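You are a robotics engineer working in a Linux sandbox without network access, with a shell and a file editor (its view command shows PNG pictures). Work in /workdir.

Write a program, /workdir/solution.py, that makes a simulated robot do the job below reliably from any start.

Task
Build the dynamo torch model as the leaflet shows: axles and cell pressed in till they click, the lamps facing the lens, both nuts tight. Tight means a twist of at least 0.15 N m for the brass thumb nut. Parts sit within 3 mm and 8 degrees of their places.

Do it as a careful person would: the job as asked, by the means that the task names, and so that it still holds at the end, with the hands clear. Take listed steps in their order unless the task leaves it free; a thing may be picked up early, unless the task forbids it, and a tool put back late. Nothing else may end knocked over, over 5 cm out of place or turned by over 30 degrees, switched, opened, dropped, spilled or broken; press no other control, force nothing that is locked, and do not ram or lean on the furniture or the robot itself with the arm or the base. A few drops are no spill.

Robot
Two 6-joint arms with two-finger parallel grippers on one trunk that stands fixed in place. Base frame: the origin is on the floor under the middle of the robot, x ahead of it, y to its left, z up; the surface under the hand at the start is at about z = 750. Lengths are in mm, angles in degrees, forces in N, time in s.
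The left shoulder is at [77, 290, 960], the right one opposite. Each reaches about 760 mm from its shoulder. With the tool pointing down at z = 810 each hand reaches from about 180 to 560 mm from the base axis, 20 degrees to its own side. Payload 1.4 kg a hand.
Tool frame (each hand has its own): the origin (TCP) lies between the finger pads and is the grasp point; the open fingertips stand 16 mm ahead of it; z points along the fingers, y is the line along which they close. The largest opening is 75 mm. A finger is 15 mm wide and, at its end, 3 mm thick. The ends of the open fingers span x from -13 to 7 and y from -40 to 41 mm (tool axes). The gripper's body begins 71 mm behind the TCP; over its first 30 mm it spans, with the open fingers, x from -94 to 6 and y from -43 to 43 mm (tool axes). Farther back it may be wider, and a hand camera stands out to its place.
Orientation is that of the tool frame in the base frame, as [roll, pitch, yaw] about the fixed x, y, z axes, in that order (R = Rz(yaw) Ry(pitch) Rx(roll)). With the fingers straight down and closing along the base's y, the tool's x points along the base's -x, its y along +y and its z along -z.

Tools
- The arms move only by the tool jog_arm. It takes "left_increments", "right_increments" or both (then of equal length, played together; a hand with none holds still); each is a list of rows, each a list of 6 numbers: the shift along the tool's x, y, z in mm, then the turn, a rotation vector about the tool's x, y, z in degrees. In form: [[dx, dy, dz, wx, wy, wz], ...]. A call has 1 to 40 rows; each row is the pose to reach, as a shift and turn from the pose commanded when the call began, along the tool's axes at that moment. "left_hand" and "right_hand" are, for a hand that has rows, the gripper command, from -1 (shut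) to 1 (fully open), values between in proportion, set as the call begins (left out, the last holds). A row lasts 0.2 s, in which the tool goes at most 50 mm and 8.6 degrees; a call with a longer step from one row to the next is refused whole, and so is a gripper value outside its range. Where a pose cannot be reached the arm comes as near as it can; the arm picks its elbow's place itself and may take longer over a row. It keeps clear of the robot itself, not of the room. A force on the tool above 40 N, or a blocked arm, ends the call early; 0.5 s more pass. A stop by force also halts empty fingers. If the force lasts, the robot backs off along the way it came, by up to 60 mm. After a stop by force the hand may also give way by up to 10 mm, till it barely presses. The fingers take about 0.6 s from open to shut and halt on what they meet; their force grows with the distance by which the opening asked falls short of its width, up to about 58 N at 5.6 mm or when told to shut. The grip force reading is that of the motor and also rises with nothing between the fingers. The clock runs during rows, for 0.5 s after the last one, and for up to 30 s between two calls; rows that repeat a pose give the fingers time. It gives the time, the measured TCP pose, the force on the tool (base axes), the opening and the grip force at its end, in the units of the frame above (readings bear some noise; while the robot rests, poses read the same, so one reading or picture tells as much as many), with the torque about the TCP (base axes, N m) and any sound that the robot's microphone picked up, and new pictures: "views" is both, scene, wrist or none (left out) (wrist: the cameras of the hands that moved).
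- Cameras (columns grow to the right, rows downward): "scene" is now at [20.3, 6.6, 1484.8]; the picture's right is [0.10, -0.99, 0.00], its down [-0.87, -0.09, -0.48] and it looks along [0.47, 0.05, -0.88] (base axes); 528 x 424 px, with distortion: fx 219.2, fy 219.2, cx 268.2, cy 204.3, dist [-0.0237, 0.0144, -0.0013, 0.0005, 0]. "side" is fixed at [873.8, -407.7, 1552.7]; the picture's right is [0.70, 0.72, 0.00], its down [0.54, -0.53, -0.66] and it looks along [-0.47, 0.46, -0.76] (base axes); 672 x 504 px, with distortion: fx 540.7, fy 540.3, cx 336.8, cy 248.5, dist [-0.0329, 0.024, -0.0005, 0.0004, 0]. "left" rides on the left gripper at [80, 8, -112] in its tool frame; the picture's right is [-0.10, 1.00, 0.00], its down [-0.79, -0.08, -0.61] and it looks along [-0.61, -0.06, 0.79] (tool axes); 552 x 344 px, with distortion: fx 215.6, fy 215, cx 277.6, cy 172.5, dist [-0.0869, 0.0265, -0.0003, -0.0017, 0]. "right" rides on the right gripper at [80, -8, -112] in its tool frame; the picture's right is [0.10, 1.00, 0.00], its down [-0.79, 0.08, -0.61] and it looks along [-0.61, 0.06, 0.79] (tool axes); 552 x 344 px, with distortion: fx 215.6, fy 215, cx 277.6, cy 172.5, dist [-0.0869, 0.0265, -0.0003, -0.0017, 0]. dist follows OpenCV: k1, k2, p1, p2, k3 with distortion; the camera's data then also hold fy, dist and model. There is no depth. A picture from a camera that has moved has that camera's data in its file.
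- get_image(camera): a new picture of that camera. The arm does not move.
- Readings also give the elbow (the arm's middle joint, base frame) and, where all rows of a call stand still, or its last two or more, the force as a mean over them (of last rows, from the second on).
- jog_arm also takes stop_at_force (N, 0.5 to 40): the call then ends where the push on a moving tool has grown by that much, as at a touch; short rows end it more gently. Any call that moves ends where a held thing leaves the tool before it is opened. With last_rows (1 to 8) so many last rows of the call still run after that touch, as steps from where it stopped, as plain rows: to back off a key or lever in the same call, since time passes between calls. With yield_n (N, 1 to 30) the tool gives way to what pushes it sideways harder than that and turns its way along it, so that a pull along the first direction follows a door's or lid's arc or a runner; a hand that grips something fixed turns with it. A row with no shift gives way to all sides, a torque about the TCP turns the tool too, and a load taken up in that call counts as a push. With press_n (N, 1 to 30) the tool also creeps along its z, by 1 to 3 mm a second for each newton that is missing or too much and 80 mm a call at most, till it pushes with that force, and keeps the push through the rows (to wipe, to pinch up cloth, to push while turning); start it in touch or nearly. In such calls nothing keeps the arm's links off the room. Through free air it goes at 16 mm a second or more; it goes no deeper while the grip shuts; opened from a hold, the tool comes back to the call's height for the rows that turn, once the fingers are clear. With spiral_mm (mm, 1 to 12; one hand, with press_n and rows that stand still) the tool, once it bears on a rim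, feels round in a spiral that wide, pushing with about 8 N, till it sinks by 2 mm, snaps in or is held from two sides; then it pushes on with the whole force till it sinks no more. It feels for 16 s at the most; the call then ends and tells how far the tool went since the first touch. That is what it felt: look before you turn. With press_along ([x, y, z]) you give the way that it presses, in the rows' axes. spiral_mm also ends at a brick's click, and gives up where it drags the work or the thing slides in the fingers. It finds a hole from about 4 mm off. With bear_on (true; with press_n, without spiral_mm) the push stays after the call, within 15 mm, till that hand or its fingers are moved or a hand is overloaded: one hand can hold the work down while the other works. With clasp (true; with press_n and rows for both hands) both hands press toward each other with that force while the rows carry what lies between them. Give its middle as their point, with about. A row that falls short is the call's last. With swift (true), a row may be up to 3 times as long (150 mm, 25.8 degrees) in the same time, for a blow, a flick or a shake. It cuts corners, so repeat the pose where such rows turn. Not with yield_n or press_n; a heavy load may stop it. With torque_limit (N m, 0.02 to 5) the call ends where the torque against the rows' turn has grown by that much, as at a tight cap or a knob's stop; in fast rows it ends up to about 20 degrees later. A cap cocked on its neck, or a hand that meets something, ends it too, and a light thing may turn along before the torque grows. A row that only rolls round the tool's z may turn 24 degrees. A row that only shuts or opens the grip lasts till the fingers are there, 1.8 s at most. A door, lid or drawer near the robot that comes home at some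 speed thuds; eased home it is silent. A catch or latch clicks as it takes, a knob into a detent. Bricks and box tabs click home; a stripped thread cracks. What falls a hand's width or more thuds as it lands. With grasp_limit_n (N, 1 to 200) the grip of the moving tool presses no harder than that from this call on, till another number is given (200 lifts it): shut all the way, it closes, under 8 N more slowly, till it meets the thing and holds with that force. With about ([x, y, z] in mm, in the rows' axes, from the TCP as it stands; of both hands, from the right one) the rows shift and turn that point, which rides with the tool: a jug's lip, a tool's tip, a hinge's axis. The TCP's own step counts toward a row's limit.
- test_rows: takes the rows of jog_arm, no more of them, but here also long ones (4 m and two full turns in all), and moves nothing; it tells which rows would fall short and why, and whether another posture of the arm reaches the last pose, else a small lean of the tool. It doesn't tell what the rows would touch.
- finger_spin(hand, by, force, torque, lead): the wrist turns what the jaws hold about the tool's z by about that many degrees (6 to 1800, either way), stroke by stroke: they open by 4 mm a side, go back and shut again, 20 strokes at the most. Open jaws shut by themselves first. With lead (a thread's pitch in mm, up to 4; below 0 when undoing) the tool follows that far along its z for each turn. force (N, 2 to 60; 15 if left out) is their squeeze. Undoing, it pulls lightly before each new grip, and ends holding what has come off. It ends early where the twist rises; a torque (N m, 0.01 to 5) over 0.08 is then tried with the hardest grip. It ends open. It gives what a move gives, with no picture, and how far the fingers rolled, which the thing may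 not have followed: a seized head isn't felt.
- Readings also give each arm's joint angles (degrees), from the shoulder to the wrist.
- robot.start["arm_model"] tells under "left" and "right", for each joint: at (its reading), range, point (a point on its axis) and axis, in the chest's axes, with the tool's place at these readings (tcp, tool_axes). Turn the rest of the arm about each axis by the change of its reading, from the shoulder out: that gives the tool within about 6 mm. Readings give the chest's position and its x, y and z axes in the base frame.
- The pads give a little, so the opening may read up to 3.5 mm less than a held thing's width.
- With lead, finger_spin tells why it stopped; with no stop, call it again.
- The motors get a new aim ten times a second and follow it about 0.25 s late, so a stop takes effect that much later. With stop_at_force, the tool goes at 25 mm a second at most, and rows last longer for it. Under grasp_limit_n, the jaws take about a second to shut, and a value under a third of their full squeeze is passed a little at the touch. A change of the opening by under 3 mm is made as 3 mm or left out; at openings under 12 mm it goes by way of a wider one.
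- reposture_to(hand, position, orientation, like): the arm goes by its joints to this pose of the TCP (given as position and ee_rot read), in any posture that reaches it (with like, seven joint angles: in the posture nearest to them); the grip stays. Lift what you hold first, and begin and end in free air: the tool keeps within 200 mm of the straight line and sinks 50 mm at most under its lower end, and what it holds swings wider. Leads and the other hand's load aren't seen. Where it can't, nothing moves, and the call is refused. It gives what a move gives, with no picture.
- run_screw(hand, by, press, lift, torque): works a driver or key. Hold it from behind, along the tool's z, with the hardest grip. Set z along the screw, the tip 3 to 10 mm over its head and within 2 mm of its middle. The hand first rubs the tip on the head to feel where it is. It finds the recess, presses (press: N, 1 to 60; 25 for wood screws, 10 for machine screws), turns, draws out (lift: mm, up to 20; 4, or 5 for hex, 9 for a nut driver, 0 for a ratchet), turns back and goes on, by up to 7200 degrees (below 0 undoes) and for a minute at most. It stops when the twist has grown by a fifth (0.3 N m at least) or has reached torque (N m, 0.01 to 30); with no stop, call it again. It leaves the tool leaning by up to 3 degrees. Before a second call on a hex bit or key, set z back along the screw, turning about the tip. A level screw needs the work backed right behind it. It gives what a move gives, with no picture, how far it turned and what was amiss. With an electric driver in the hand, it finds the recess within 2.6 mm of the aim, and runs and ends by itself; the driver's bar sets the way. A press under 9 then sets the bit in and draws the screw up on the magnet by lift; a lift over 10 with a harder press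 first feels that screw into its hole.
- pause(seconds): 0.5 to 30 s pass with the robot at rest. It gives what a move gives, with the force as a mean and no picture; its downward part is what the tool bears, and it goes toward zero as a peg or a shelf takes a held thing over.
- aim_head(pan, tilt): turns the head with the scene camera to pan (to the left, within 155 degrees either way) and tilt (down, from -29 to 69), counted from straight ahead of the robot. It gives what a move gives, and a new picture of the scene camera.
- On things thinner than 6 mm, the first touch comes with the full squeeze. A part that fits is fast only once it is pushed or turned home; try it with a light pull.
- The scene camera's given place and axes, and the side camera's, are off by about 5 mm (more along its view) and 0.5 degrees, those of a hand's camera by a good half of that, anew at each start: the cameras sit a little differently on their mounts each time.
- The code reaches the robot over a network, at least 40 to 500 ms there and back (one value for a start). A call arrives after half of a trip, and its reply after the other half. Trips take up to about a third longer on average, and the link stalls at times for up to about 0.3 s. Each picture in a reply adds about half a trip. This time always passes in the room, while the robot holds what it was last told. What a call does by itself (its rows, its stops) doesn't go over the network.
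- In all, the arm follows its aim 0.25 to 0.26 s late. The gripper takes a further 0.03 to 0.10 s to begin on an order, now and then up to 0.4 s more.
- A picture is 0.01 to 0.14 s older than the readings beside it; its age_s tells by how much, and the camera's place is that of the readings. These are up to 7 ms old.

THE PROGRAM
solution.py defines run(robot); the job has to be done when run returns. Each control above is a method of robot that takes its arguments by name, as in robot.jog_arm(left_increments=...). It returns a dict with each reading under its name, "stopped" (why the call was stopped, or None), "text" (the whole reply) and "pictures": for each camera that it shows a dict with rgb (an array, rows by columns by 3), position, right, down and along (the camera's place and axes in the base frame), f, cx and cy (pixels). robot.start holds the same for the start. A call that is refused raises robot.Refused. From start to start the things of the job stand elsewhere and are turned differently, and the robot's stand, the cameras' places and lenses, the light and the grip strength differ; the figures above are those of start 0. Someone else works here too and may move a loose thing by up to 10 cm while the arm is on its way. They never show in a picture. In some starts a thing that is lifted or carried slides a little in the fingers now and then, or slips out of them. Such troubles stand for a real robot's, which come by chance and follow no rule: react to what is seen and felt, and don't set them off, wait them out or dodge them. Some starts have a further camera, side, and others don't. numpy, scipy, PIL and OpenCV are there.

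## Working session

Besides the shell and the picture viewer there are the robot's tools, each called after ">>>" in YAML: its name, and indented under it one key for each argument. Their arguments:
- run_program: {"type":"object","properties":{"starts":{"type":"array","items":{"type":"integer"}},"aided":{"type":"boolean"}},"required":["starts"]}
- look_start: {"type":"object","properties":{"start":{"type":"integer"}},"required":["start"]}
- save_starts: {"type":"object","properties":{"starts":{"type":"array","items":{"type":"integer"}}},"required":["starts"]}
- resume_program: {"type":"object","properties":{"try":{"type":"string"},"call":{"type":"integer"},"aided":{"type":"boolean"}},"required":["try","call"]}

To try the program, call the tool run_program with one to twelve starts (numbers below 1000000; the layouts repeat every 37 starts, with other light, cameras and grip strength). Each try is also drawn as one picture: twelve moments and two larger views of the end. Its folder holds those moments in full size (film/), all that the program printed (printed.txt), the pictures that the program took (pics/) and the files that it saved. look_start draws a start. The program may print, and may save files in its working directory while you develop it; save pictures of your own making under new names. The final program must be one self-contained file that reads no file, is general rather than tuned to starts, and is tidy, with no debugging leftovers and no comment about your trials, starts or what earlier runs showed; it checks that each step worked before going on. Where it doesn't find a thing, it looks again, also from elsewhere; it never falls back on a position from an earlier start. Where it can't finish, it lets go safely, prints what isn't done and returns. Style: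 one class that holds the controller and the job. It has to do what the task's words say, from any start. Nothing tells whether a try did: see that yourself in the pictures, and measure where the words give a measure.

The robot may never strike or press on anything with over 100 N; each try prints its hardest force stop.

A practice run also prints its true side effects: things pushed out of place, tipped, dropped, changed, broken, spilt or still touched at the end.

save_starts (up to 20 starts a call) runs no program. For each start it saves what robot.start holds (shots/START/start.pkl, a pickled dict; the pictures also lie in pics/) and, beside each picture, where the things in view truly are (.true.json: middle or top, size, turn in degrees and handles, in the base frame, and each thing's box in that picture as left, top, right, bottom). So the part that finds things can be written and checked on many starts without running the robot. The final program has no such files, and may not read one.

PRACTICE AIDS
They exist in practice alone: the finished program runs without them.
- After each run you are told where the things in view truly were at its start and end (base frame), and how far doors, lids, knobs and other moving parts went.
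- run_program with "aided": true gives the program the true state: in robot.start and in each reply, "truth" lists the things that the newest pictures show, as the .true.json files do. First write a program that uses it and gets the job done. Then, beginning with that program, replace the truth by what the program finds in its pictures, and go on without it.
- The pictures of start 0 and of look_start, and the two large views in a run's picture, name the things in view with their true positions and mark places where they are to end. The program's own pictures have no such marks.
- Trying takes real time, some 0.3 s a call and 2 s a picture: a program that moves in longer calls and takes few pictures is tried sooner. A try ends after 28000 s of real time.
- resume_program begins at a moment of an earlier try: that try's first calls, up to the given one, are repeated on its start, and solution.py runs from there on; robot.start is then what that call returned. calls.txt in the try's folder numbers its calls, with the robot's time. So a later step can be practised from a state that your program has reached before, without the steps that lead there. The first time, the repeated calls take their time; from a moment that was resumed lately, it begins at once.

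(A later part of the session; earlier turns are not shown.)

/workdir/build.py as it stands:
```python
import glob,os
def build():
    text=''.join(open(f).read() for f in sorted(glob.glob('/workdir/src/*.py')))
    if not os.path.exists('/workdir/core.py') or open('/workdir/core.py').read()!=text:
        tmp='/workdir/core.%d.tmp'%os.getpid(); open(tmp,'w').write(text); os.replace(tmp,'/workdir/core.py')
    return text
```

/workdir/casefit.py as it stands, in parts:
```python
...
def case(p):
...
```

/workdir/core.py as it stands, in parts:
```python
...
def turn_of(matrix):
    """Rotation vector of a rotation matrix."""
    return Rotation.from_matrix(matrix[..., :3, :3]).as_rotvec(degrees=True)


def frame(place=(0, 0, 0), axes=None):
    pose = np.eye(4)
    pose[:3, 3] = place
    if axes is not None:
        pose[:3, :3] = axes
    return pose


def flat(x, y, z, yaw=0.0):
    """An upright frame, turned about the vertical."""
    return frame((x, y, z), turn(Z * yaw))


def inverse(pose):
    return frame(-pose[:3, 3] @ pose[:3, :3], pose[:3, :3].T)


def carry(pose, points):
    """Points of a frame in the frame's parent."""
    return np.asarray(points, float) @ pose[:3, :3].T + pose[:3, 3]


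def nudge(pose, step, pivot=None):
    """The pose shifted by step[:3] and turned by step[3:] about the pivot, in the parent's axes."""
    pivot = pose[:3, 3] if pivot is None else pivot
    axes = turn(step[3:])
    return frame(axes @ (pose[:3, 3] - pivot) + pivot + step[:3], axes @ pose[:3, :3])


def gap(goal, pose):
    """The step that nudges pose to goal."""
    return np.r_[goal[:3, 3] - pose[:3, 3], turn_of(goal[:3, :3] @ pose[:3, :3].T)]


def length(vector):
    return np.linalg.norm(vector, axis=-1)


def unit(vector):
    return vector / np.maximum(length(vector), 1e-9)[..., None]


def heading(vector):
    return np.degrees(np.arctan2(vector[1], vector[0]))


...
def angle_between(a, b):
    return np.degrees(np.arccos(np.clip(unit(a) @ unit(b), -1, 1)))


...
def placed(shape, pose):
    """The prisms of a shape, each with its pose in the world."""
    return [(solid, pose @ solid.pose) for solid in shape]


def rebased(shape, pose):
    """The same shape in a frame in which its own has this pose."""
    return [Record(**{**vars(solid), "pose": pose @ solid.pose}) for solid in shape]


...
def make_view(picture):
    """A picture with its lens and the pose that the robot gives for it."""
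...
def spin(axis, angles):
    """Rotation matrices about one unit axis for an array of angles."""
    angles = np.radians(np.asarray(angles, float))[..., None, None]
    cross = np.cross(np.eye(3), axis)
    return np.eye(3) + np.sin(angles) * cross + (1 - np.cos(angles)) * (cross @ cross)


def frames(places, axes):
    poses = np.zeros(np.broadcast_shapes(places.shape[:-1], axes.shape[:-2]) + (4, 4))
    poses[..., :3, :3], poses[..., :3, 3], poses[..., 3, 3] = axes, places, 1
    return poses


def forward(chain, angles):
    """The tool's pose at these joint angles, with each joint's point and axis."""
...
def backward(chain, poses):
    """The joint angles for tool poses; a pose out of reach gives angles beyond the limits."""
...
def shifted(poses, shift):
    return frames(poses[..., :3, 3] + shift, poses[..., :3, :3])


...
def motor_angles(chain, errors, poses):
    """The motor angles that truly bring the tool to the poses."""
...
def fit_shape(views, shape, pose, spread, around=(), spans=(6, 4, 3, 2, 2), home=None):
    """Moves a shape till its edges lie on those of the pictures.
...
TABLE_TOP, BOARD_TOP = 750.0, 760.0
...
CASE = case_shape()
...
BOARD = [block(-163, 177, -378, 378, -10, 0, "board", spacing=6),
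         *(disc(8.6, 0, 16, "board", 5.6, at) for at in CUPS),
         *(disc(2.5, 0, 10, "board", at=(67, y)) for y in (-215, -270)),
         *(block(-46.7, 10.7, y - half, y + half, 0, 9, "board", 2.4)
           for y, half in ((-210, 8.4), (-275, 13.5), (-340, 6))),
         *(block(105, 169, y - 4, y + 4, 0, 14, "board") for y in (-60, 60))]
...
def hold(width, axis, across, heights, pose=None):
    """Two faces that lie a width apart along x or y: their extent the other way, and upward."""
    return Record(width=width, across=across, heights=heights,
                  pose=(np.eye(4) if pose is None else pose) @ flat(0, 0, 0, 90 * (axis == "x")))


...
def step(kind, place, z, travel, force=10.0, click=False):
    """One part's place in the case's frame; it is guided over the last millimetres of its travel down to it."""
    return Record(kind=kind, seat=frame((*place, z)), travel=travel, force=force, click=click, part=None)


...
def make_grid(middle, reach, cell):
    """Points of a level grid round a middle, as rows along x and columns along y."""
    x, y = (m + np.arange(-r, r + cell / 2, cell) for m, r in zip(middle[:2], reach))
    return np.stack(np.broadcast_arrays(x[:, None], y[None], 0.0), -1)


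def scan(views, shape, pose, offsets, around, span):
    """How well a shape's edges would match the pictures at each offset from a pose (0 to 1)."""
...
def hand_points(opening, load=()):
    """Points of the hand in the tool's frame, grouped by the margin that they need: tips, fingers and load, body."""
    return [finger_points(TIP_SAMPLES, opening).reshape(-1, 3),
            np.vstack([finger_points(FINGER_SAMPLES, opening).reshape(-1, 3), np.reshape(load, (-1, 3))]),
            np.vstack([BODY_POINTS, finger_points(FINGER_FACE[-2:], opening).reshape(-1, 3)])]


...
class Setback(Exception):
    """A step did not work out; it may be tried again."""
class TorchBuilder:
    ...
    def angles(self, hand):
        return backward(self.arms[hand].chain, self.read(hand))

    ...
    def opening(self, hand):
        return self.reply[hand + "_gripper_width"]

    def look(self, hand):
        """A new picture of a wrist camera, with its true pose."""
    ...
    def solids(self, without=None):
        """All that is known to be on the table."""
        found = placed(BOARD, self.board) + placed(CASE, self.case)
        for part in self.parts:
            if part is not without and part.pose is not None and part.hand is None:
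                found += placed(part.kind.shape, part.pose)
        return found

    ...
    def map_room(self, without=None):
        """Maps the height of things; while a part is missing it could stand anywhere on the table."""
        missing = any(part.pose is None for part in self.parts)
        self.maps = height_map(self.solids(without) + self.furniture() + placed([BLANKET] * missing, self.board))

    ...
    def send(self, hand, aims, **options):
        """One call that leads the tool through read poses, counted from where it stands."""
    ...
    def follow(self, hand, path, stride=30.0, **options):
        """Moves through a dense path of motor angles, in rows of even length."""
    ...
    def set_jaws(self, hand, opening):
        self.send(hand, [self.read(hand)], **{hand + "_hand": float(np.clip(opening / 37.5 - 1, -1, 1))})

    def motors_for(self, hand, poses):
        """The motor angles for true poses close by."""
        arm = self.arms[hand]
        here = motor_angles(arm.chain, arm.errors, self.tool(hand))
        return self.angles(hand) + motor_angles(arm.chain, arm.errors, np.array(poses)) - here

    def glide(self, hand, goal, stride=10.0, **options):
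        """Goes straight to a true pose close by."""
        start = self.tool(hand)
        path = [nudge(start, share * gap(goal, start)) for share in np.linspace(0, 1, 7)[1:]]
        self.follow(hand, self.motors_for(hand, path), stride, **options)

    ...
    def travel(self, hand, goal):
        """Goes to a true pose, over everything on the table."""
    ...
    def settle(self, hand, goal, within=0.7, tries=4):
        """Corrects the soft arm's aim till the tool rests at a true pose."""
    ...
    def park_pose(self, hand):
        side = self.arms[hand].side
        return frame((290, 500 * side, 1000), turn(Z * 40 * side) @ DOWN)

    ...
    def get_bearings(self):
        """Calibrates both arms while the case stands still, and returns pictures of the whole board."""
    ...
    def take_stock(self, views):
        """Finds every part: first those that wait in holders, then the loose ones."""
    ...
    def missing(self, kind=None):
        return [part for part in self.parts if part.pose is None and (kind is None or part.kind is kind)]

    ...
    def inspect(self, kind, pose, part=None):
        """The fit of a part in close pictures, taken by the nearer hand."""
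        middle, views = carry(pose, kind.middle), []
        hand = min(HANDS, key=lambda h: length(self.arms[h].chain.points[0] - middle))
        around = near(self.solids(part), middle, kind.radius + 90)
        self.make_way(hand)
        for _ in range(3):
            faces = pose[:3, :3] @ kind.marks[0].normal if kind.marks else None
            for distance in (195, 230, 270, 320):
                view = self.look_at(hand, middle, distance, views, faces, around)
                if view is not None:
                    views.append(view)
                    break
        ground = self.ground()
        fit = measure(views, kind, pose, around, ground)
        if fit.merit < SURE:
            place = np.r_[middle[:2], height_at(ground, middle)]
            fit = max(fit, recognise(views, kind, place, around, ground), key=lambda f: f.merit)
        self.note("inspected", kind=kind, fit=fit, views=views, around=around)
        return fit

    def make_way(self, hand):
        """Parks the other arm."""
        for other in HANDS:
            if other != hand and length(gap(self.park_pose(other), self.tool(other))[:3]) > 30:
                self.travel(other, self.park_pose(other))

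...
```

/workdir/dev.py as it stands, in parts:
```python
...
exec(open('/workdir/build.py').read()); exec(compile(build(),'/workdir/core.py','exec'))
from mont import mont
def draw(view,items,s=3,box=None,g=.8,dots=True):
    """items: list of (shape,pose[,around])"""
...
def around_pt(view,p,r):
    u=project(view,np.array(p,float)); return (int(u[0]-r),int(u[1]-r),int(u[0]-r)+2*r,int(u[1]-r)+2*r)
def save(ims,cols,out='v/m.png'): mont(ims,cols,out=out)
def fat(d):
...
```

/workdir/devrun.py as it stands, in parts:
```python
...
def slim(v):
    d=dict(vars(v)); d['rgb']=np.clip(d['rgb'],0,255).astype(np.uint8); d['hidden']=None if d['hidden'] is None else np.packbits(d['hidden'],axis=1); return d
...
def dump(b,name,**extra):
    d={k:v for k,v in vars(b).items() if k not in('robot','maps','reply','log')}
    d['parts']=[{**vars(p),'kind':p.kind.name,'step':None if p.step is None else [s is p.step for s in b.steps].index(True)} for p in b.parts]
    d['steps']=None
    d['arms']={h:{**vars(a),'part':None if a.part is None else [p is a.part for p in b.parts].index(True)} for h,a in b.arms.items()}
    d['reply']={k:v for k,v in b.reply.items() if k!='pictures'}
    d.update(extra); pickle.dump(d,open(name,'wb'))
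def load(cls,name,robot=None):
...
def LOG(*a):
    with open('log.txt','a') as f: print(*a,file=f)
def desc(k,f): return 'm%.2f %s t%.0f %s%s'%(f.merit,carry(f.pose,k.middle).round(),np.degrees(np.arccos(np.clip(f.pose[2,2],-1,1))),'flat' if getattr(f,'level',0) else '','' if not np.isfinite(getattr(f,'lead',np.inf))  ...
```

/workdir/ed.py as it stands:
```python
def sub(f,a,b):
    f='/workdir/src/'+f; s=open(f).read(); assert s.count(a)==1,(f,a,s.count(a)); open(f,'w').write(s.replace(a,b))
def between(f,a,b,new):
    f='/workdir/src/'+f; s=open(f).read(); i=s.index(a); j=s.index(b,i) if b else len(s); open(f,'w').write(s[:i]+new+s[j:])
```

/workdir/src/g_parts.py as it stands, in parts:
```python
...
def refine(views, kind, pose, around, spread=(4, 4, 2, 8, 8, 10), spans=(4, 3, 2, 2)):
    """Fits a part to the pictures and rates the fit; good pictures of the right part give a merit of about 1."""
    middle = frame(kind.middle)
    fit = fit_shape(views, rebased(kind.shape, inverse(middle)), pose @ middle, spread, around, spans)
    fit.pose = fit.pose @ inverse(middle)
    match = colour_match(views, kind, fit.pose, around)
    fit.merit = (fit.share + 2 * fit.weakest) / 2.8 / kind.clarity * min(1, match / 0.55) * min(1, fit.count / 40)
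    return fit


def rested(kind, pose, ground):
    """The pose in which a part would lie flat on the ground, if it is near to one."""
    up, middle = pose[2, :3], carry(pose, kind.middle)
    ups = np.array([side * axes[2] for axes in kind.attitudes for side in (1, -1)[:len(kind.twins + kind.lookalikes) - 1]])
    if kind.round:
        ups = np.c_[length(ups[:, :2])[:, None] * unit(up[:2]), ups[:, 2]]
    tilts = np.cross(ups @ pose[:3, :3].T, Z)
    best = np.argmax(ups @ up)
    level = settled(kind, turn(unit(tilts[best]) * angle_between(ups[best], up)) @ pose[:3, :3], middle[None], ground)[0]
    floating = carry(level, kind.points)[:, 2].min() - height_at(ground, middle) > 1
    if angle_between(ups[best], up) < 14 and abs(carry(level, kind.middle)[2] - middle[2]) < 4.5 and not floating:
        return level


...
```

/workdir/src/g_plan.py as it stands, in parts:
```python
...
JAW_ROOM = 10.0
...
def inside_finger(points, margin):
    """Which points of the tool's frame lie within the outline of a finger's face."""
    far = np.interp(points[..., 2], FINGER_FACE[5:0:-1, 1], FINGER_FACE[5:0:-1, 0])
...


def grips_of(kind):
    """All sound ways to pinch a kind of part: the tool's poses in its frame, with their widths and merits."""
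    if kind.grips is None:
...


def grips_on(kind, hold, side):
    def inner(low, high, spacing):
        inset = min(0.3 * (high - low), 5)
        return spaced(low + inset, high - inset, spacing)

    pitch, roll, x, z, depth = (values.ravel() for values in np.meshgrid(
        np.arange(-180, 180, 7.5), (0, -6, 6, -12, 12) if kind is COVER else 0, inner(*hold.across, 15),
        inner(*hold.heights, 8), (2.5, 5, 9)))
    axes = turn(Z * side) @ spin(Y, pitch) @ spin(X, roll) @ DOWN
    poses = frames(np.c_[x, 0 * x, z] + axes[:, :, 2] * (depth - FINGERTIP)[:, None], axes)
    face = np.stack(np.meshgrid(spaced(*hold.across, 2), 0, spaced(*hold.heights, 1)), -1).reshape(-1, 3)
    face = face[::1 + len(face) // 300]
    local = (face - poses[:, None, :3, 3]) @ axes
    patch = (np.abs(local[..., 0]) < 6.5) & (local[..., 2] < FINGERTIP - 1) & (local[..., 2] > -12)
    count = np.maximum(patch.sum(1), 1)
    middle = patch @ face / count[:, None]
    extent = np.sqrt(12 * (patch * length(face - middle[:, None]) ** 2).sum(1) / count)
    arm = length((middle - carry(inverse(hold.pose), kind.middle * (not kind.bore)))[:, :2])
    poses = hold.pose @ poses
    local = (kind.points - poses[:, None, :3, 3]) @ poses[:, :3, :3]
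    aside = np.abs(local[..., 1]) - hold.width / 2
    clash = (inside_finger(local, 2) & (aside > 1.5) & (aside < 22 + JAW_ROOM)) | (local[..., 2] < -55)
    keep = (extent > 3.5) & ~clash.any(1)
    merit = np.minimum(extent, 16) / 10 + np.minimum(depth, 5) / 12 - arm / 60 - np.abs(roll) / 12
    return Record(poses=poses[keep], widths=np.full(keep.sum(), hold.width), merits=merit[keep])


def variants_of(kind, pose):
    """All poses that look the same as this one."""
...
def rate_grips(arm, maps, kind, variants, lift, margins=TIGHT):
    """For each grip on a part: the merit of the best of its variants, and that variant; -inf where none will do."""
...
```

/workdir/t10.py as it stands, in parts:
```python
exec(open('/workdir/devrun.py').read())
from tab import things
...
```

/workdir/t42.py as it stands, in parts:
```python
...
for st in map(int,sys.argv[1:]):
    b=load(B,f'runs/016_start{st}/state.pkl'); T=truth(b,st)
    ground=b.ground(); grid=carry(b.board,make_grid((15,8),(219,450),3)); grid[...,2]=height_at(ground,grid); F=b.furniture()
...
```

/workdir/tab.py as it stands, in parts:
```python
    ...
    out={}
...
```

View /workdir/v/m.png

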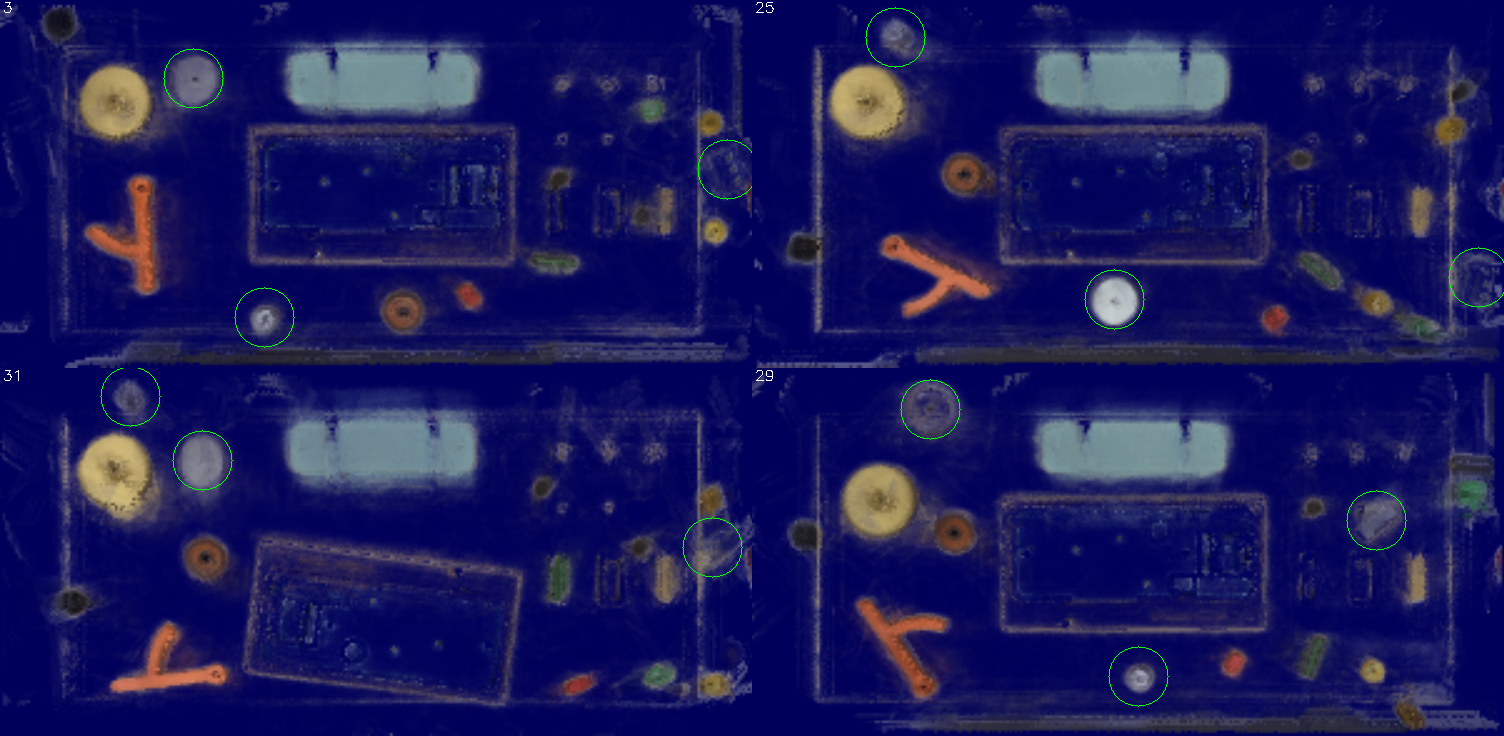

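```bash
cd /workdir && python - <<'EOF'
from ed import *
sub('g_parts.py','''    fit.pose = fit.pose @ inverse(middle)
''','''    if kind.round:
        fit.pose = fit.pose @ flat(0, 0, 0, turn_of(inverse(fit.pose) @ pose)[2])
    fit.pose = fit.pose @ inverse(middle)
''')
sub('g_plan.py','''    clash = (inside_finger(local, 2) & (aside > 1.5) & (aside < 22 + JAW_ROOM)) | (local[..., 2] < -55)''','''    clash = (inside_finger(local, 1.5) & (aside > 1.5) & (aside < 22 + JAW_ROOM)) | (local[..., 2] < -55)''')
sub('g_plan.py','''inner(*hold.heights, 8), (2.5, 5, 9)))''','''inner(*hold.heights, 8), (-1, 1, 3, 5.5, 9)))''')
sub('g_plan.py','''np.minimum(depth, 5) / 12''','''np.minimum(depth, 5) / 15''')
EOF
cat > src/j_job.py <<'EOF'
    # ------------------------------------------------------------ handling parts

    def plan(self, step):
        """The best way to bring a part to a step's seat: the part, the hand, and the poses of tool and part."""
        kind, grips, ways = step.kind, grips_of(step.kind), []
        seats = variants_of(kind, self.case @ step.seat)
        for part in self.parts:
            if part.kind is kind and part.step is None and part.pose is not None:
                self.map_room(part)
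                starts = variants_of(kind, part.pose)
                for hand, arm in self.arms.items():
                    take = rate_grips(arm, self.maps, kind, starts, 50)
                    put = rate_grips(arm, self.maps, kind, seats, step.travel + 15)
                    merits = take.max(0) + grips.merits + put.max(0)
                    best = merits.argmax()
                    ways.append(Record(merit=merits[best], part=part, hand=hand, width=grips.widths[best],
                                       tool=starts[take[:, best].argmax()] @ grips.poses[best],
                                       start=starts[take[:, best].argmax()], end=seats[put[:, best].argmax()]))
        way = max(ways, key=lambda w: w.merit)
        self.note("plan", way=way)
        if way.merit == -np.inf:
            raise Setback(f"no way to take the {kind.name}")
        return way

    def sight(self, part, view):
        """Corrects a part's place by one picture."""
        kind, around = part.kind, self.around(part)
        offsets = make_grid((0, 0), (9, 9), 1.5).reshape(-1, 3)
        scores = scan([view], kind.shape, part.pose, offsets, around, 1.5) - 0.008 * length(offsets)
        pose = shifted(part.pose, offsets[scores.argmax()])
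        fit = refine([view], kind, pose, around, (3, 3, 0.01, 0.01, 0.01, 5), (3, 2, 2))
        self.note("sight", part=part, fit=fit, view=view, around=around)
        part.pose = fit.pose if fit.merit > 0.4 else None
        if part.pose is None:
            raise Setback(f"the {kind.name} is no longer there")

    def pick(self, way):
        """Takes a part and lifts it."""
        hand, part = way.hand, way.part
        arm, grip, part.pose = self.arms[hand], inverse(way.tool) @ way.start, way.start
        self.map_room()
        self.make_way(hand)
        self.set_jaws(hand, way.width + JAW_ROOM)
        tips = carry(way.tool, hand_points(way.width)[0])[:, 2].min()
        self.travel(hand, shifted(way.tool, Z * (carry(part.pose, part.kind.points)[:, 2].max() - tips + 18)))
        self.sight(part, self.look(hand))
        tool = part.pose @ inverse(grip)
        above = tool + np.outer(np.r_[Z, 0], np.r_[0, 0, 0, self.tool(hand)[2, 3] - tool[2, 3] - 12])
        self.glide(hand, above)
        self.settle(hand, above, 1.2)
        self.glide(hand, tool, stop_at_force=25)
        self.settle(hand, tool)
        slip = gap(inverse(self.tool(hand)) @ part.pose, grip) * (1, 0, 1, 0, 1, 0)
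        self.set_jaws(hand, 0)
        self.note("closed", way=way)
        if not -4 < self.opening(hand) - way.width < 2:
            raise Setback(f"the {part.kind.name} was not caught")
        arm.part, part.hand, part.grip, part.width = part, hand, nudge(grip, slip), way.width
        self.map_room()
        self.glide(hand, shifted(self.tool(hand), 25 * Z))

    def check_grip(self, hand, view):
        """Measures how the part sits in the fingers."""
        part, tool = self.arms[hand].part, self.tool(hand)
        if self.opening(hand) < part.width - 4:
            raise Setback(f"the {part.kind.name} slipped out of the fingers")
        pinch = tool @ frame((0, 0, 10))
        axes = np.kron(np.eye(2), tool[:3, :3])
        spread = axes @ np.diag(np.array([1.5, 0.5, 0.5, 0.5, 2.5, 0.5]) ** 2) @ axes.T
        shape = rebased(part.kind.shape, inverse(pinch) @ tool @ part.grip)
        fit = fit_shape([view], shape, pinch, spread, self.solids(), (5, 3, 2, 2))
        self.note("grip", fit=fit, view=view, shape=shape, change=inverse(pinch) @ fit.pose)
        part.grip = inverse(tool) @ fit.pose @ inverse(pinch) @ tool @ part.grip
        view.solids = placed(part.kind.shape, tool @ part.grip)

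    def check_case(self, view):
        """Corrects the case's pose by one picture."""
        level = flat(*self.case[:2, 3], BOARD_TOP, heading(self.case[:, 0]))
        fitted = [part for part in self.parts if part.step is not None]
        shape = CASE + [solid for part in fitted for solid in rebased(part.kind.shape, inverse(self.case) @ part.pose)]
        fit = fit_shape([view], shape, level, (4, 4, 1, 0.2, 0.2, 2), placed(BOARD, self.board), (6, 4, 3, 2, 2))
        self.note("case", fit=fit, view=view, shape=shape, change=gap(fit.pose, self.case))
        if fit.share < 0.35:
            raise Setback("the case is no longer there")
        for part in fitted:
            part.pose = fit.pose @ inverse(self.case) @ part.pose
        self.case = fit.pose

    def press(self, hand, force, **options):
        """Pushes straight down, through free air first."""
        chain, read = self.arms[hand].chain, self.read(hand)
        lower = forward(chain, self.motors_for(hand, shifted(self.tool(hand), -10 * Z)))[0]
        along = unit(carry(inverse(read), lower[:3, 3])).round(4).tolist()
        self.send(hand, [read] * options.pop("rows", 5), press_n=force, press_along=along, **options)

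    def insert(self, way, step):
        """Brings the held part over its seat and presses it home."""
        hand, part, seat = way.hand, way.part, inverse(self.case) @ way.end
        self.travel(hand, shifted(way.end @ inverse(part.grip), (step.travel + 12) * Z))
        view = self.look(hand)
        self.check_grip(hand, view)
        self.check_case(view)
        home = self.case @ seat @ inverse(part.grip)
        self.glide(hand, shifted(home, (step.travel + 3) * Z))
        self.settle(hand, shifted(home, (step.travel + 3) * Z), 0.5)
        self.press(hand, step.force, spiral_mm=4)
        self.note("pressed", miss=gap(self.tool(hand), home))
        self.set_jaws(hand, way.width + 8)
        part.pose, part.step, step.part, part.hand, self.arms[hand].part = self.case @ seat, step, part, None, None
        self.map_room()
        self.glide(hand, shifted(self.tool(hand), 40 * Z))
        view = self.look(hand)
        self.check_case(view)
        fit = refine([view], part.kind, part.pose, self.around(part), (0.5, 0.5, 6, 1, 1, 2))
        self.note("verify", part=part, fit=fit, view=view, around=self.around(part))

EOF
cat > devjob.py <<'EOF'
exec(open('/workdir/devrun.py').read())
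exec(open('/workdir/dev.py').read().split('from mont import mont')[1].split('def save')[0])
class Counting:
    def __init__(s,robot,n=0): s.r=robot; s.n=n; s.start=robot.start; s.Refused=robot.Refused
    def __getattr__(s,k):
        def call(**a):
            out=getattr(s.r,k)(**a); s.n+=1
            if k in('finger_spin',) or out.get('stopped') or 'press_n' in a or 'sound' in out['text'].lower() or 'click' in out['text'].lower():
                LOG('   #%d %s'%(s.n,k),{x:y for x,y in a.items() if 'incr' not in x and x!='press_along'},'|',' / '.join(l for l in out['text'].split('\n') if not l.startswith(('left_','right_','chest','head','t:'))))
            return out
        return call
class B(TorchBuilder):
    def shot(s,name,view,items,p,r=70):
        rr=int(r*215/length(view.pose[:3,3]-p)); im=draw(view,items,120/rr,around_pt(view,p,rr))
        cv2.putText(im,'%d %s'%(s.robot.n,name),(2,12),0,.45,(0,0,255)); os.makedirs('dbg',exist_ok=True); cv2.imwrite('dbg/%04d_%s.png'%(s.robot.n,name.replace(' ','_')),im)
    def note(s,what,**f):
        f=Record(**f); n='#%d'%s.robot.n
        if what=='found': LOG('found',f.kind.name,[round(float(x.merit),2) for x in f.fits],f.fits and desc(f.kind,f.fits[0]))
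        elif what=='inspected':
            LOG('  inspected',f.kind.name,desc(f.kind,f.fit)); v=f.views[0]; s.shot('insp '+f.kind.name,v,[(f.kind.shape,f.fit.pose,f.around)],carry(f.fit.pose,f.kind.middle),f.kind.radius+12)
        elif what=='plan':
            w=f.way; t2=w.end@inverse(w.start)@w.tool; LOG(n,'PLAN',w.part.kind.name,w.hand,'merit %.1f w%.0f'%(w.merit,w.width),'pitch %.0f -> %.0f'%(angle_between(w.tool[:3,2],-Z),angle_between(t2[:3,2],-Z)),'tcp in part',carry(inverse(w.start),w.tool[:3,3]).round())
        elif what=='settle': LOG('    settle',f.miss)
        elif what=='sight' or what=='verify':
            LOG('  ',n,what,'m%.2f'%f.fit.merit,gap(f.fit.pose,f.part.pose)); s.shot(what+' '+f.part.kind.name,f.view,[(f.part.kind.shape,f.fit.pose,f.around)],carry(f.fit.pose,f.part.kind.middle),f.part.kind.radius+15)
        elif what=='closed': LOG('  ',n,'closed',s.opening(f.way.hand),s.reply[f.way.hand+'_grasp_force'])
        elif what=='grip': LOG('  ',n,'grip %.2f n%.0f'%(f.fit.share,f.fit.count),gap(f.change,np.eye(4))); s.shot('grip',f.view,[(f.shape,f.fit.pose,s.solids())],f.fit.pose[:3,3],55)
        elif what=='case': LOG('  ',n,'case %.2f'%f.fit.share,f.change)
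        elif what=='pressed': LOG('  ',n,'pressed',f.miss)
def begin(robot):
    b=B(Counting(robot))
    for hand, arm in b.arms.items(): b.follow(hand, np.linspace(b.angles(hand), backward(arm.chain, b.park_pose(hand)), 40))
    views=b.get_bearings(); LOG(len(views),'views'); dump(b,'state.pkl',views=[slim(v) for v in views])
    b.take_stock(views); dump(b,'s%04d.pkl'%b.robot.n); LOG('stock',b.robot.n,[p.kind.name for p in b.missing()])
    return b
def resume(robot,path):
    return load(B,'/workdir/runs/'+path,Counting(robot,int(path[-8:-4])))
EOF
cat > solution.py <<'EOF'
import os; os.environ['OPENBLAS_NUM_THREADS']='1'
exec(open('/workdir/devjob.py').read())
def run(robot):
    b=begin(robot)
    for st in b.steps[:4]:
        way=b.plan(st); b.pick(way); b.insert(way,st); dump(b,'s%04d.pkl'%b.robot.n)
EOF
```

```text
(no output)
```

>>> run_program:
  starts: [2,9]
  aided: true

```text
start 2: the program crashed; ended at 353 s after 170 calls; force stops 0; side effects: none; picture: runs/017_start2/film.png
truly, at the start (base frame, mm): torch model case middle [355.0, 195.0, 805.0], turned -90.0 degrees; toothed lever middle [254.0, 465.0, 765.0], turned -153.0 degrees; black pinion middle [367.0, 535.0, 772.0], turned -90.0 degrees; copper coil middle [392.0, 410.0, 766.0], turned -90.0 degrees; model flywheel middle [522.0, 382.0, 766.0], turned 148.0 degrees; short white pinion middle [226.0, 234.0, 767.0], turned 179.0 degrees; yellow gear middle [467.0, 515.0, 769.0], turned -90.0 degrees; red switch block middle [237.0, 84.0, 770.0], turned 71.0 degrees; lamp board middle [251.0, -16.0, 780.0], turned -123.0 degrees; model reflector middle [391.0, -77.0, 778.0], turned 160.0 degrees; model lens middle [337.0, -145.0, 780.0], turned -90.0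 degrees; spacer sleeve middle [339.0, -59.0, 784.0], turned 63.0 degrees; spacer sleeve middle [452.0, -75.0, 784.0], turned -94.0 degrees; clear cover middle [492.0, 195.0, 776.0], turned -90.0 degrees; steel axle middle [487.0, -20.0, 787.0], turned -90.0 degrees; steel axle middle [487.0, -75.0, 787.0], turned -90.0 degrees
truly, at the end (base frame, mm): torch model case middle [355.0, 195.0, 805.0], turned -90.0 degrees; toothed lever middle [254.0, 465.0, 765.0], turned -153.0 degrees; black pinion middle [367.0, 535.0, 772.0], turned -90.0 degrees; copper coil middle [392.0, 410.0, 766.0], turned -90.0 degrees; model flywheel middle [522.0, 382.0, 766.0], turned 148.0 degrees; short white pinion middle [226.0, 234.0, 767.0], turned 179.0 degrees; yellow gear middle [467.0, 515.0, 769.0], turned -90.0 degrees; red switch block middle [237.0, 84.0, 770.0], turned 71.0 degrees; lamp board middle [251.0, -16.0, 780.0], turned -123.0 degrees; model reflector middle [391.0, -77.0, 778.0], turned 160.0 degrees; model lens middle [337.0, -145.0, 780.0], turned -90.0 degrees; spacer sleeve middle [339.0, -59.0, 784.0], turned 63.0 degrees; spacer sleeve middle [452.0, -75.0, 784.0], turned -94.0 degrees; clear cover middle [492.0, 195.0, 776.0], turned -90.0 degrees; steel axle middle [487.0, -20.0, 787.0], turned -90.0 degrees; steel axle middle [487.0, -75.0, 787.0], turned -90.0 degrees
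Traceback (most recent call last):
  File "solution.py", line 4, in run
    b=begin(robot)
  File "<string>", line 34, in begin
  File "/workdir/core.py", line 1478, in take_stock
    self.locate(views)
    ~~~~~~~~~~~^^^^^^^
  File "/workdir/core.py", line 1507, in locate
    fit = self.inspect(kind, fit.pose)
  File "/workdir/core.py", line 1521, in inspect
    view = self.look_at(hand, middle, distance, views, faces, around)
  File "/workdir/core.py", line 1410, in look_at
    self.travel(hand, poses[merit.argmax()])
    ~~~~~~~~~~~^^^^^^^^^^^^^^^^^^^^^^^^^^^^^
  File "/workdir/core.py", line 1316, in travel
    self.follow(hand, motor_angles(arm.chain, arm.errors, path))
    ~~~~~~~~~~~^^^^^^^^^^^^^^^^^^^^^^^^^^^^^^^^^^^^^^^^^^^^^^^^^
  File "/workdir/core.py", line 1262, in follow
    self.send(hand, aims[first:first + 24] + aims[-1:] * (first + 24 >= len(aims)), **options)
    ~~~~~~~~~^^^^^^^^^^^^^^^^^^^^^^^^^^^^^^^^^^^^^^^^^^^^^^^^^^^^^^^^^^^^^^^^^^^^^^^^^^^^^^^^^
  File "/workdir/core.py", line 1248, in send
    self.reply = self.robot.jog_arm(**{hand + "_increments": rows.round(3).tolist()}, **options)
                 ~~~~~~~~~~~~~~~~~~^^^^^^^^^^^^^^^^^^^^^^^^^^^^^^^^^^^^^^^^^^^^^^^^^^^^^^^^^^^^^
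  File "<string>", line 7, in call
Refused: row 1 steps farther than a row can; nothing moved

start 9: the program crashed; ended at 123 s after 63 calls; force stops 0; side effects: none; picture: runs/017_start9/film.png
truly, at the start (base frame, mm): torch model case middle [355.0, 45.0, 805.0], turned -90.0 degrees; toothed lever middle [246.0, 330.0, 765.0], turned 100.0 degrees; black pinion middle [440.0, 460.0, 761.0], turned 7.0 degrees; copper coil middle [213.0, 26.0, 766.0], turned 101.0 degrees; model flywheel middle [508.0, 347.0, 766.0], turned 52.0 degrees; short white pinion middle [181.0, 211.0, 762.0], turned -167.0 degrees; yellow gear middle [385.0, 280.0, 769.0], turned -13.0 degrees; red switch block middle [206.0, -133.0, 770.0], turned -56.0 degrees; lamp board middle [337.0, -169.0, 780.0], turned -90.0 degrees; model reflector middle [337.0, -350.0, 775.0], turned -17.0 degrees; model lens middle [337.0, -295.0, 780.0], turned -90.0 degrees; spacer sleeve middle [444.0, -161.0, 784.0], turned 98.0 degrees; spacer sleeve middle [408.0, -330.0, 784.0], turned -151.0 degrees; clear cover middle [492.0, 45.0, 776.0], turned -90.0 degrees; steel axle middle [487.0, -170.0, 787.0], turned -90.0 degrees; steel axle middle [487.0, -225.0, 787.0], turned -90.0 degrees
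truly, at the end (base frame, mm): torch model case middle [355.0, 45.0, 805.0], turned -90.0 degrees; toothed lever middle [246.0, 330.0, 765.0], turned 100.0 degrees; black pinion middle [440.0, 460.0, 761.0], turned 7.0 degrees; copper coil middle [213.0, 26.0, 766.0], turned 101.0 degrees; model flywheel middle [508.0, 347.0, 766.0], turned 52.0 degrees; short white pinion middle [181.0, 211.0, 762.0], turned -167.0 degrees; yellow gear middle [385.0, 280.0, 769.0], turned -13.0 degrees; red switch block middle [206.0, -133.0, 770.0], turned -56.0 degrees; lamp board middle [337.0, -169.0, 780.0], turned -90.0 degrees; model reflector middle [337.0, -350.0, 775.0], turned -17.0 degrees; model lens middle [337.0, -295.0, 780.0], turned -90.0 degrees; spacer sleeve middle [444.0, -161.0, 784.0], turned 98.0 degrees; spacer sleeve middle [408.0, -330.0, 784.0], turned -151.0 degrees; clear cover middle [492.0, 45.0, 776.0], turned -90.0 degrees; steel axle middle [487.0, -170.0, 787.0], turned -90.0 degrees; steel axle middle [487.0, -225.0, 787.0], turned -90.0 degrees
Traceback (most recent call last):
  File "solution.py", line 4, in run
    b=begin(robot)
  File "<string>", line 33, in begin
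  File "/workdir/core.py", line 1451, in get_bearings
    views += self.calibrate(hand) + self.survey(hand, self.spots(hand))
                                    ~~~~~~~~~~~^^^^^^^^^^^^^^^^^^^^^^^^
  File "/workdir/core.py", line 1431, in survey
    self.travel(hand, poses[best])
    ~~~~~~~~~~~^^^^^^^^^^^^^^^^^^^
  File "/workdir/core.py", line 1314, in travel
    raise Setback(f"no free way for the {hand} arm")
<run_path>.Setback: no free way for the left arm
```

```bash
cd /workdir && cat runs/017_start2/log.txt; ls runs/017_start2/*.pkl
```

```text
62 views
found lever [0.9] m0.90 [262. 470. 765.] t0 flat
found yellow gear [0.92, 0.7, 0.25, 0.09] m0.92 [475. 518. 770.] t0 flat
found coil [0.92, 0.11] m0.92 [401. 413. 766.] t0 flat
found switch [1.08] m1.08 [242.  86. 770.] t0 flat lead 2.8
found cell [0.69, 0.19, 0.16, 0.14, 0.12, 0.11] m0.69 [ 283. -127.  772.] t0 flat lead 1.5
  inspected cell m0.74 [ 282. -124.  775.] t3  lead 2.4
found lamp board [0.75, 0.35, 0.14, 0.14, 0.12, 0.05] m0.75 [256. -13. 780.] t0 flat
  inspected lamp board m0.56 [256. -13. 781.] t1 
found nut [0.9] m0.90 [ 291. -200.  757.] t0 flat
found nut [0.72, 0.69, 0.56, 0.15, 0.13, 0.1] m0.72 [257. -76. 770.] t18 
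  inspected nut m1.01 [260. -76. 768.] t0 flat
found black pinion [0.87] m0.87 [375. 536. 772.] t0 flat
found sleeve [0.92] m0.92 [344. -58. 784.] t0 flat
found sleeve [0.71, 0.21, 0.12, 0.11, 0.11, 0.04] m0.71 [456. -73. 784.] t0 flat
  inspected sleeve m1.04 [457. -74. 784.] t0 flat
found white pinion [0.79, 0.34, 0.26, 0.22, 0.08, 0.01] m0.79 [234. 237. 765.] t15 
runs/017_start2/state.pkl
```

```bash
cd /workdir && tail -n 3 runs/017_start2/calls.txt | cut -c1-600; ls runs/017_start2; tail -n 2 runs/017_start9/calls.txt | cut -c1-300; python - <<'EOF'
import json,glob
for r in ('017_start2','017_start9'):
    f=sorted(glob.glob(f'runs/{r}/pics/*left.json'))[-1]; print(f,json.load(open(f)))
EOF
```

```text
167 348.6 s jog_arm
168 348.7 s get_image
169 353.3 s jog_arm
calls.txt
dbg
film
film.png
log.txt
pics
printed.txt
solution.py
state.pkl
62 123.1 s jog_arm
63 123.3 s get_image
runs/017_start2/pics/204_left.json {'position': [307.9, 238.6, 946.9], 'right': [0.5195, -0.8359, -0.177], 'down': [-0.4861, -0.4596, 0.7433], 'along': [-0.7027, -0.3001, -0.6451], 'f': 215.6, 'cx': 277.6, 'cy': 172.5, 'fy': 215.0, 'dist': [-0.0869, 0.0265, -0.0003, -0.0017, 0], 'model': 'radial', 'age_s': 0.042}
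runs/017_start9/pics/081_left.json {'position': [415.5, 324.1, 1009.9], 'right': [0.556, 0.8103, 0.1856], 'down': [0.7091, -0.5788, 0.4029], 'along': [0.4338, -0.0924, -0.8963], 'f': 215.6, 'cx': 277.6, 'cy': 172.5, 'fy': 215.0, 'dist': [-0.0869, 0.0265, -0.0003, -0.0017, 0], 'model': 'radial', 'age_s': 0.092}
```

```bash
cd /workdir && cat > t49.py <<'EOF'
from t40 import *
def setpose(b,hand,f):
    j=json.load(open(f)); j['rgb']=np.zeros((3,3,3),np.uint8); P=make_view(j).pose@inverse(b.arms[hand].mount)
    b.reply[hand+'_position']=P[:3,3]; b.reply[hand+'_ee_rot']=Rotation.from_matrix(P[:3,:3]).as_euler('xyz',degrees=True)
b=load(B,'runs/017_start2/state.pkl'); print(b.arms['left'].chain.limits.T)
for n in (203,204):
    setpose(b,'left',f'runs/017_start2/pics/{n}_left.json'); a=b.arms['left']; print(b.angles('left'),motor_angles(a.chain,a.errors,b.tool('left')),b.tool('left')[:3,3])
EOF
ls runs/017_start2/pics | tail -8 | tr '\n' ' '; python t49.py
```

```text
193_right.json 193_right.png 197_right.json 197_right.png 201_left.json 201_left.png 204_left.json 204_left.png [[-148.    -88.     23.76  -88.      2.   -118.  ]
 [ 173.    118.    175.     88.    178.    118.  ]]Traceback (most recent call last):
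  File "/workdir/t49.py", line 7, in <module>
    setpose(b,'left',f'runs/017_start2/pics/{n}_left.json'); a=b.arms['left']; print(b.angles('left'),motor_angles(a.chain,a.errors,b.tool('left')),b.tool('left')[:3,3])
    ~~~~~~~^^^^^^^^^^^^^^^^^^^^^^^^^^^^^^^^^^^^^^^^^^^^^^^^
  File "/workdir/t49.py", line 3, in setpose
    j=json.load(open(f)); j['rgb']=np.zeros((3,3,3),np.uint8); P=make_view(j).pose@inverse(b.arms[hand].mount)
                ~~~~^^^
FileNotFoundError: [Errno 2] No such file or directory: 'runs/017_start2/pics/203_left.json'
```

```bash
cd /workdir && cat > t49.py <<'EOF'
from t40 import *
def setpose(b,hand,f):
    j=json.load(open(f)); j['rgb']=np.zeros((3,3,3),np.uint8); P=make_view(j).pose@inverse(b.arms[hand].mount)
    b.reply[hand+'_position']=P[:3,3]; b.reply[hand+'_ee_rot']=Rotation.from_matrix(P[:3,:3]).as_euler('xyz',degrees=True)
b=load(B,'runs/017_start2/state.pkl')
for n in (201,204):
    setpose(b,'left',f'runs/017_start2/pics/{n}_left.json'); a=b.arms['left']; print(b.angles('left'),motor_angles(a.chain,a.errors,b.tool('left')),b.tool('left')[:3,3])
print(tuple(open('runs/017_start2/calls.txt').read().split('\n')[-10:]))
EOF
python t49.py
```

```text
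[ 18.9  -31.45 154.82  34.83  73.92 -42.05] [ 18.85 -31.45 154.82  34.83  73.92 -42.05] [232.08 230.17 854.96]
[  39.6    -1.77  136.26   58.67   82.52 -102.83] [  39.55   -1.77  136.27   58.67   82.52 -102.83] [223.48 210.32 851.26]
('161 331.3 s jog_arm', '162 331.4 s get_image', '163 338.1 s jog_arm', '164 340.1 s jog_arm', '165 344.6 s jog_arm', '166 344.7 s get_image', '167 348.6 s jog_arm', '168 348.7 s get_image', '169 353.3 s jog_arm', '')
```

```bash
cd /workdir && cat > solution.py <<'EOF'
def run(robot):
    print(robot.start['stopped']); print(robot.start['text'][:900]); print(list(robot.start))
EOF
```

```text
(no output)
```

>>> resume_program:
  try: "017_start2"
  call: 169
  aided: true

```text
start 2: the program ran to its end; ended at 353 s after 0 calls; force stops 0; side effects: none; picture: runs/018_start2/film.png
truly, at the start (base frame, mm): torch model case middle [355.0, 195.0, 805.0], turned -90.0 degrees; toothed lever middle [254.0, 465.0, 765.0], turned -153.0 degrees; black pinion middle [367.0, 535.0, 772.0], turned -90.0 degrees; copper coil middle [392.0, 410.0, 766.0], turned -90.0 degrees; model flywheel middle [522.0, 382.0, 766.0], turned 148.0 degrees; short white pinion middle [226.0, 234.0, 767.0], turned 179.0 degrees; yellow gear middle [467.0, 515.0, 769.0], turned -90.0 degrees; red switch block middle [237.0, 84.0, 770.0], turned 71.0 degrees; lamp board middle [251.0, -16.0, 780.0], turned -123.0 degrees; model reflector middle [391.0, -77.0, 778.0], turned 160.0 degrees; model lens middle [337.0, -145.0, 780.0], turned -90.0 degrees; spacer sleeve middle [339.0, -59.0, 784.0], turned 63.0 degrees; spacer sleeve middle [452.0, -75.0, 784.0], turned -94.0 degrees; clear cover middle [492.0, 195.0, 776.0],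 turned -90.0 degrees; steel axle middle [487.0, -20.0, 787.0], turned -90.0 degrees; steel axle middle [487.0, -75.0, 787.0], turned -90.0 degrees
truly, at the end (base frame, mm): torch model case middle [355.0, 195.0, 805.0], turned -90.0 degrees; toothed lever middle [254.0, 465.0, 765.0], turned -153.0 degrees; black pinion middle [367.0, 535.0, 772.0], turned -90.0 degrees; copper coil middle [392.0, 410.0, 766.0], turned -90.0 degrees; model flywheel middle [522.0, 382.0, 766.0], turned 148.0 degrees; short white pinion middle [226.0, 234.0, 767.0], turned 179.0 degrees; yellow gear middle [467.0, 515.0, 769.0], turned -90.0 degrees; red switch block middle [237.0, 84.0, 770.0], turned 71.0 degrees; lamp board middle [251.0, -16.0, 780.0], turned -123.0 degrees; model reflector middle [391.0, -77.0, 778.0], turned 160.0 degrees; model lens middle [337.0, -145.0, 780.0], turned -90.0 degrees; spacer sleeve middle [339.0, -59.0, 784.0], turned 63.0 degrees; spacer sleeve middle [452.0, -75.0, 784.0], turned -94.0 degrees; clear cover middle [492.0, 195.0, 776.0], turned -90.0 degrees; steel axle middle [487.0, -20.0, 787.0], turned -90.0 degrees; steel axle middle [487.0, -75.0, 787.0], turned -90.0 degrees
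None
t: 353.3
left_position: [190.6, 243.0, 902.7]
left_ee_rot: [169.9, -4.8, 140.6]
left_wrist_force: [0.4, -0.1, 0.0]
left_ft_torque: [0.0, 0.0, 0.0]
left_gripper_width: 75.1
left_grasp_force: 0.0
left_joint angles: [36.5, -12.7, 0.0, 135.4, 61.7, 100.3, -2.9]
left_elbow: [29.1, 323.0, 1217.0]
left hand out of reach, approached as far as the arm can: row 19 (row 19: the arm would meet the robot's body; short by 1.0 mm and 3.0 degrees)
right_position: [284.9, -508.3, 1000.1]
right_ee_rot: [-179.9, 0.8, 143.5]
right_wrist_force: [1.0, 0.4, -0.3]
right_ft_torque: [0.02, -0.01, -0.03]
right_gripper_width: 75.1
right_grasp_force: 0.1
right_joint angles: [-42.0, 16.8, 0.0, 80.5, 81.9, 90.0, -5.5]
right_elbow: [132.0, -364.1, 1213.1]
left joints allow a turn about the tool's z of: [100.0, 0.0]
chest position: [0.1, -0.0, 960.0]
chest axes: [[1.0, 0.0, 0.0], [0.0, 1.0, 0.0], [0.0, 0.0, 1.0]]
head p
['stopped', 'text', 't', 'left_position', 'left_ee_rot', 'left_wrist_force', 'left_ft_torque', 'left_gripper_width', 'left_grasp_force', 'left_joint angles', 'left_elbow', 'left hand out of reach, approached as far as the arm can', 'right_position', 'right_ee_rot', 'right_wrist_force', 'right_ft_torque', 'right_gripper_width', 'right_grasp_force', 'right_joint angles', 'right_elbow', "left joints allow a turn about the tool's z of", 'chest position', 'chest axes', 'head pan, tilt', 'truth', 'pictures', 'arm_model']
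```

```bash
cd /workdir && cat > solution.py <<'EOF'
import os; os.environ['OPENBLAS_NUM_THREADS']='1'
exec(open('/workdir/devjob.py').read())
def run(robot):
    b=load(B,'/workdir/runs/017_start2/state.pkl',Counting(robot)); rng=np.random.default_rng(0); out=[]
    for h in HANDS:
        a=b.arms[h]; n=40000
        P=frames(np.c_[rng.uniform(140,330,n),a.side*rng.uniform(-100,520,n),rng.uniform(760,1000,n)],spin(Z,rng.uniform(-180,180,n))@spin(Y,-rng.uniform(-50,70,n))@spin(X,rng.uniform(-30,30,n))@DOWN)
        q=backward(a.chain,P); P=P[np.minimum(q-a.chain.limits[:,0],a.chain.limits[:,1]-q).min(1)>3][:500]
        for k,p in enumerate(P):
            s=inverse(b.read(h))@p; r=robot.test_rows(**{h+'_increments':[np.r_[s[:3,3],turn_of(s)].tolist()]}); out.append((h,p,r['text']))
            if k<3: LOG(r['text'],list(r))
    pickle.dump(out,open('rows.pkl','wb'))
EOF
```

```text
(no output)
```

>>> resume_program:
  try: "017_start2"
  call: 130
  aided: true

```text
start 2: the program ran to its end; ended at 360 s after 1000 calls; force stops 0; side effects: none; picture: runs/019_start2/film.png
truly, at the start (base frame, mm): torch model case middle [355.0, 195.0, 805.0], turned -90.0 degrees; toothed lever middle [254.0, 465.0, 765.0], turned -153.0 degrees; black pinion middle [367.0, 535.0, 772.0], turned -90.0 degrees; copper coil middle [392.0, 410.0, 766.0], turned -90.0 degrees; model flywheel middle [522.0, 382.0, 766.0], turned 148.0 degrees; short white pinion middle [226.0, 234.0, 767.0], turned 179.0 degrees; yellow gear middle [467.0, 515.0, 769.0], turned -90.0 degrees; red switch block middle [237.0, 84.0, 770.0], turned 71.0 degrees; lamp board middle [251.0, -16.0, 780.0], turned -123.0 degrees; model reflector middle [391.0, -77.0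, 778.0], turned 160.0 degrees; model lens middle [337.0, -145.0, 780.0], turned -90.0 degrees; spacer sleeve middle [339.0, -59.0, 784.0], turned 63.0 degrees; spacer sleeve middle [452.0, -75.0, 784.0], turned -94.0 degrees; clear cover middle [492.0, 195.0, 776.0], turned -90.0 degrees; steel axle middle [487.0, -20.0, 787.0], turned -90.0 degrees; steel axle middle [487.0, -75.0, 787.0], turned -90.0 degrees
truly, at the end (base frame, mm): torch model case middle [355.0, 195.0, 805.0], turned -90.0 degrees; toothed lever middle [254.0, 465.0, 765.0], turned -153.0 degrees; black pinion middle [367.0, 535.0, 772.0], turned -90.0 degrees; copper coil middle [392.0, 410.0, 766.0], turned -90.0 degrees; model flywheel middle [522.0, 382.0, 766.0], turned 148.0 degrees; short white pinion middle [226.0, 234.0, 767.0], turned 179.0 degrees; yellow gear middle [467.0, 515.0, 769.0], turned -90.0 degrees; red switch block middle [237.0, 84.0, 770.0], turned 71.0 degrees; lamp board middle [251.0, -16.0, 780.0], turned -123.0 degrees; model reflector middle [391.0, -77.0, 778.0], turned 160.0 degrees; model lens middle [337.0, -145.0, 780.0], turned -90.0 degrees; spacer sleeve middle [339.0, -59.0, 784.0], turned 63.0 degrees; spacer sleeve middle [452.0, -75.0, 784.0], turned -94.0 degrees; clear cover middle [492.0, 195.0, 776.0], turned -90.0 degrees; steel axle middle [487.0, -20.0, 787.0], turned -90.0 degrees; steel axle middle [487.0, -75.0, 787.0], turned -90.0 degrees
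```

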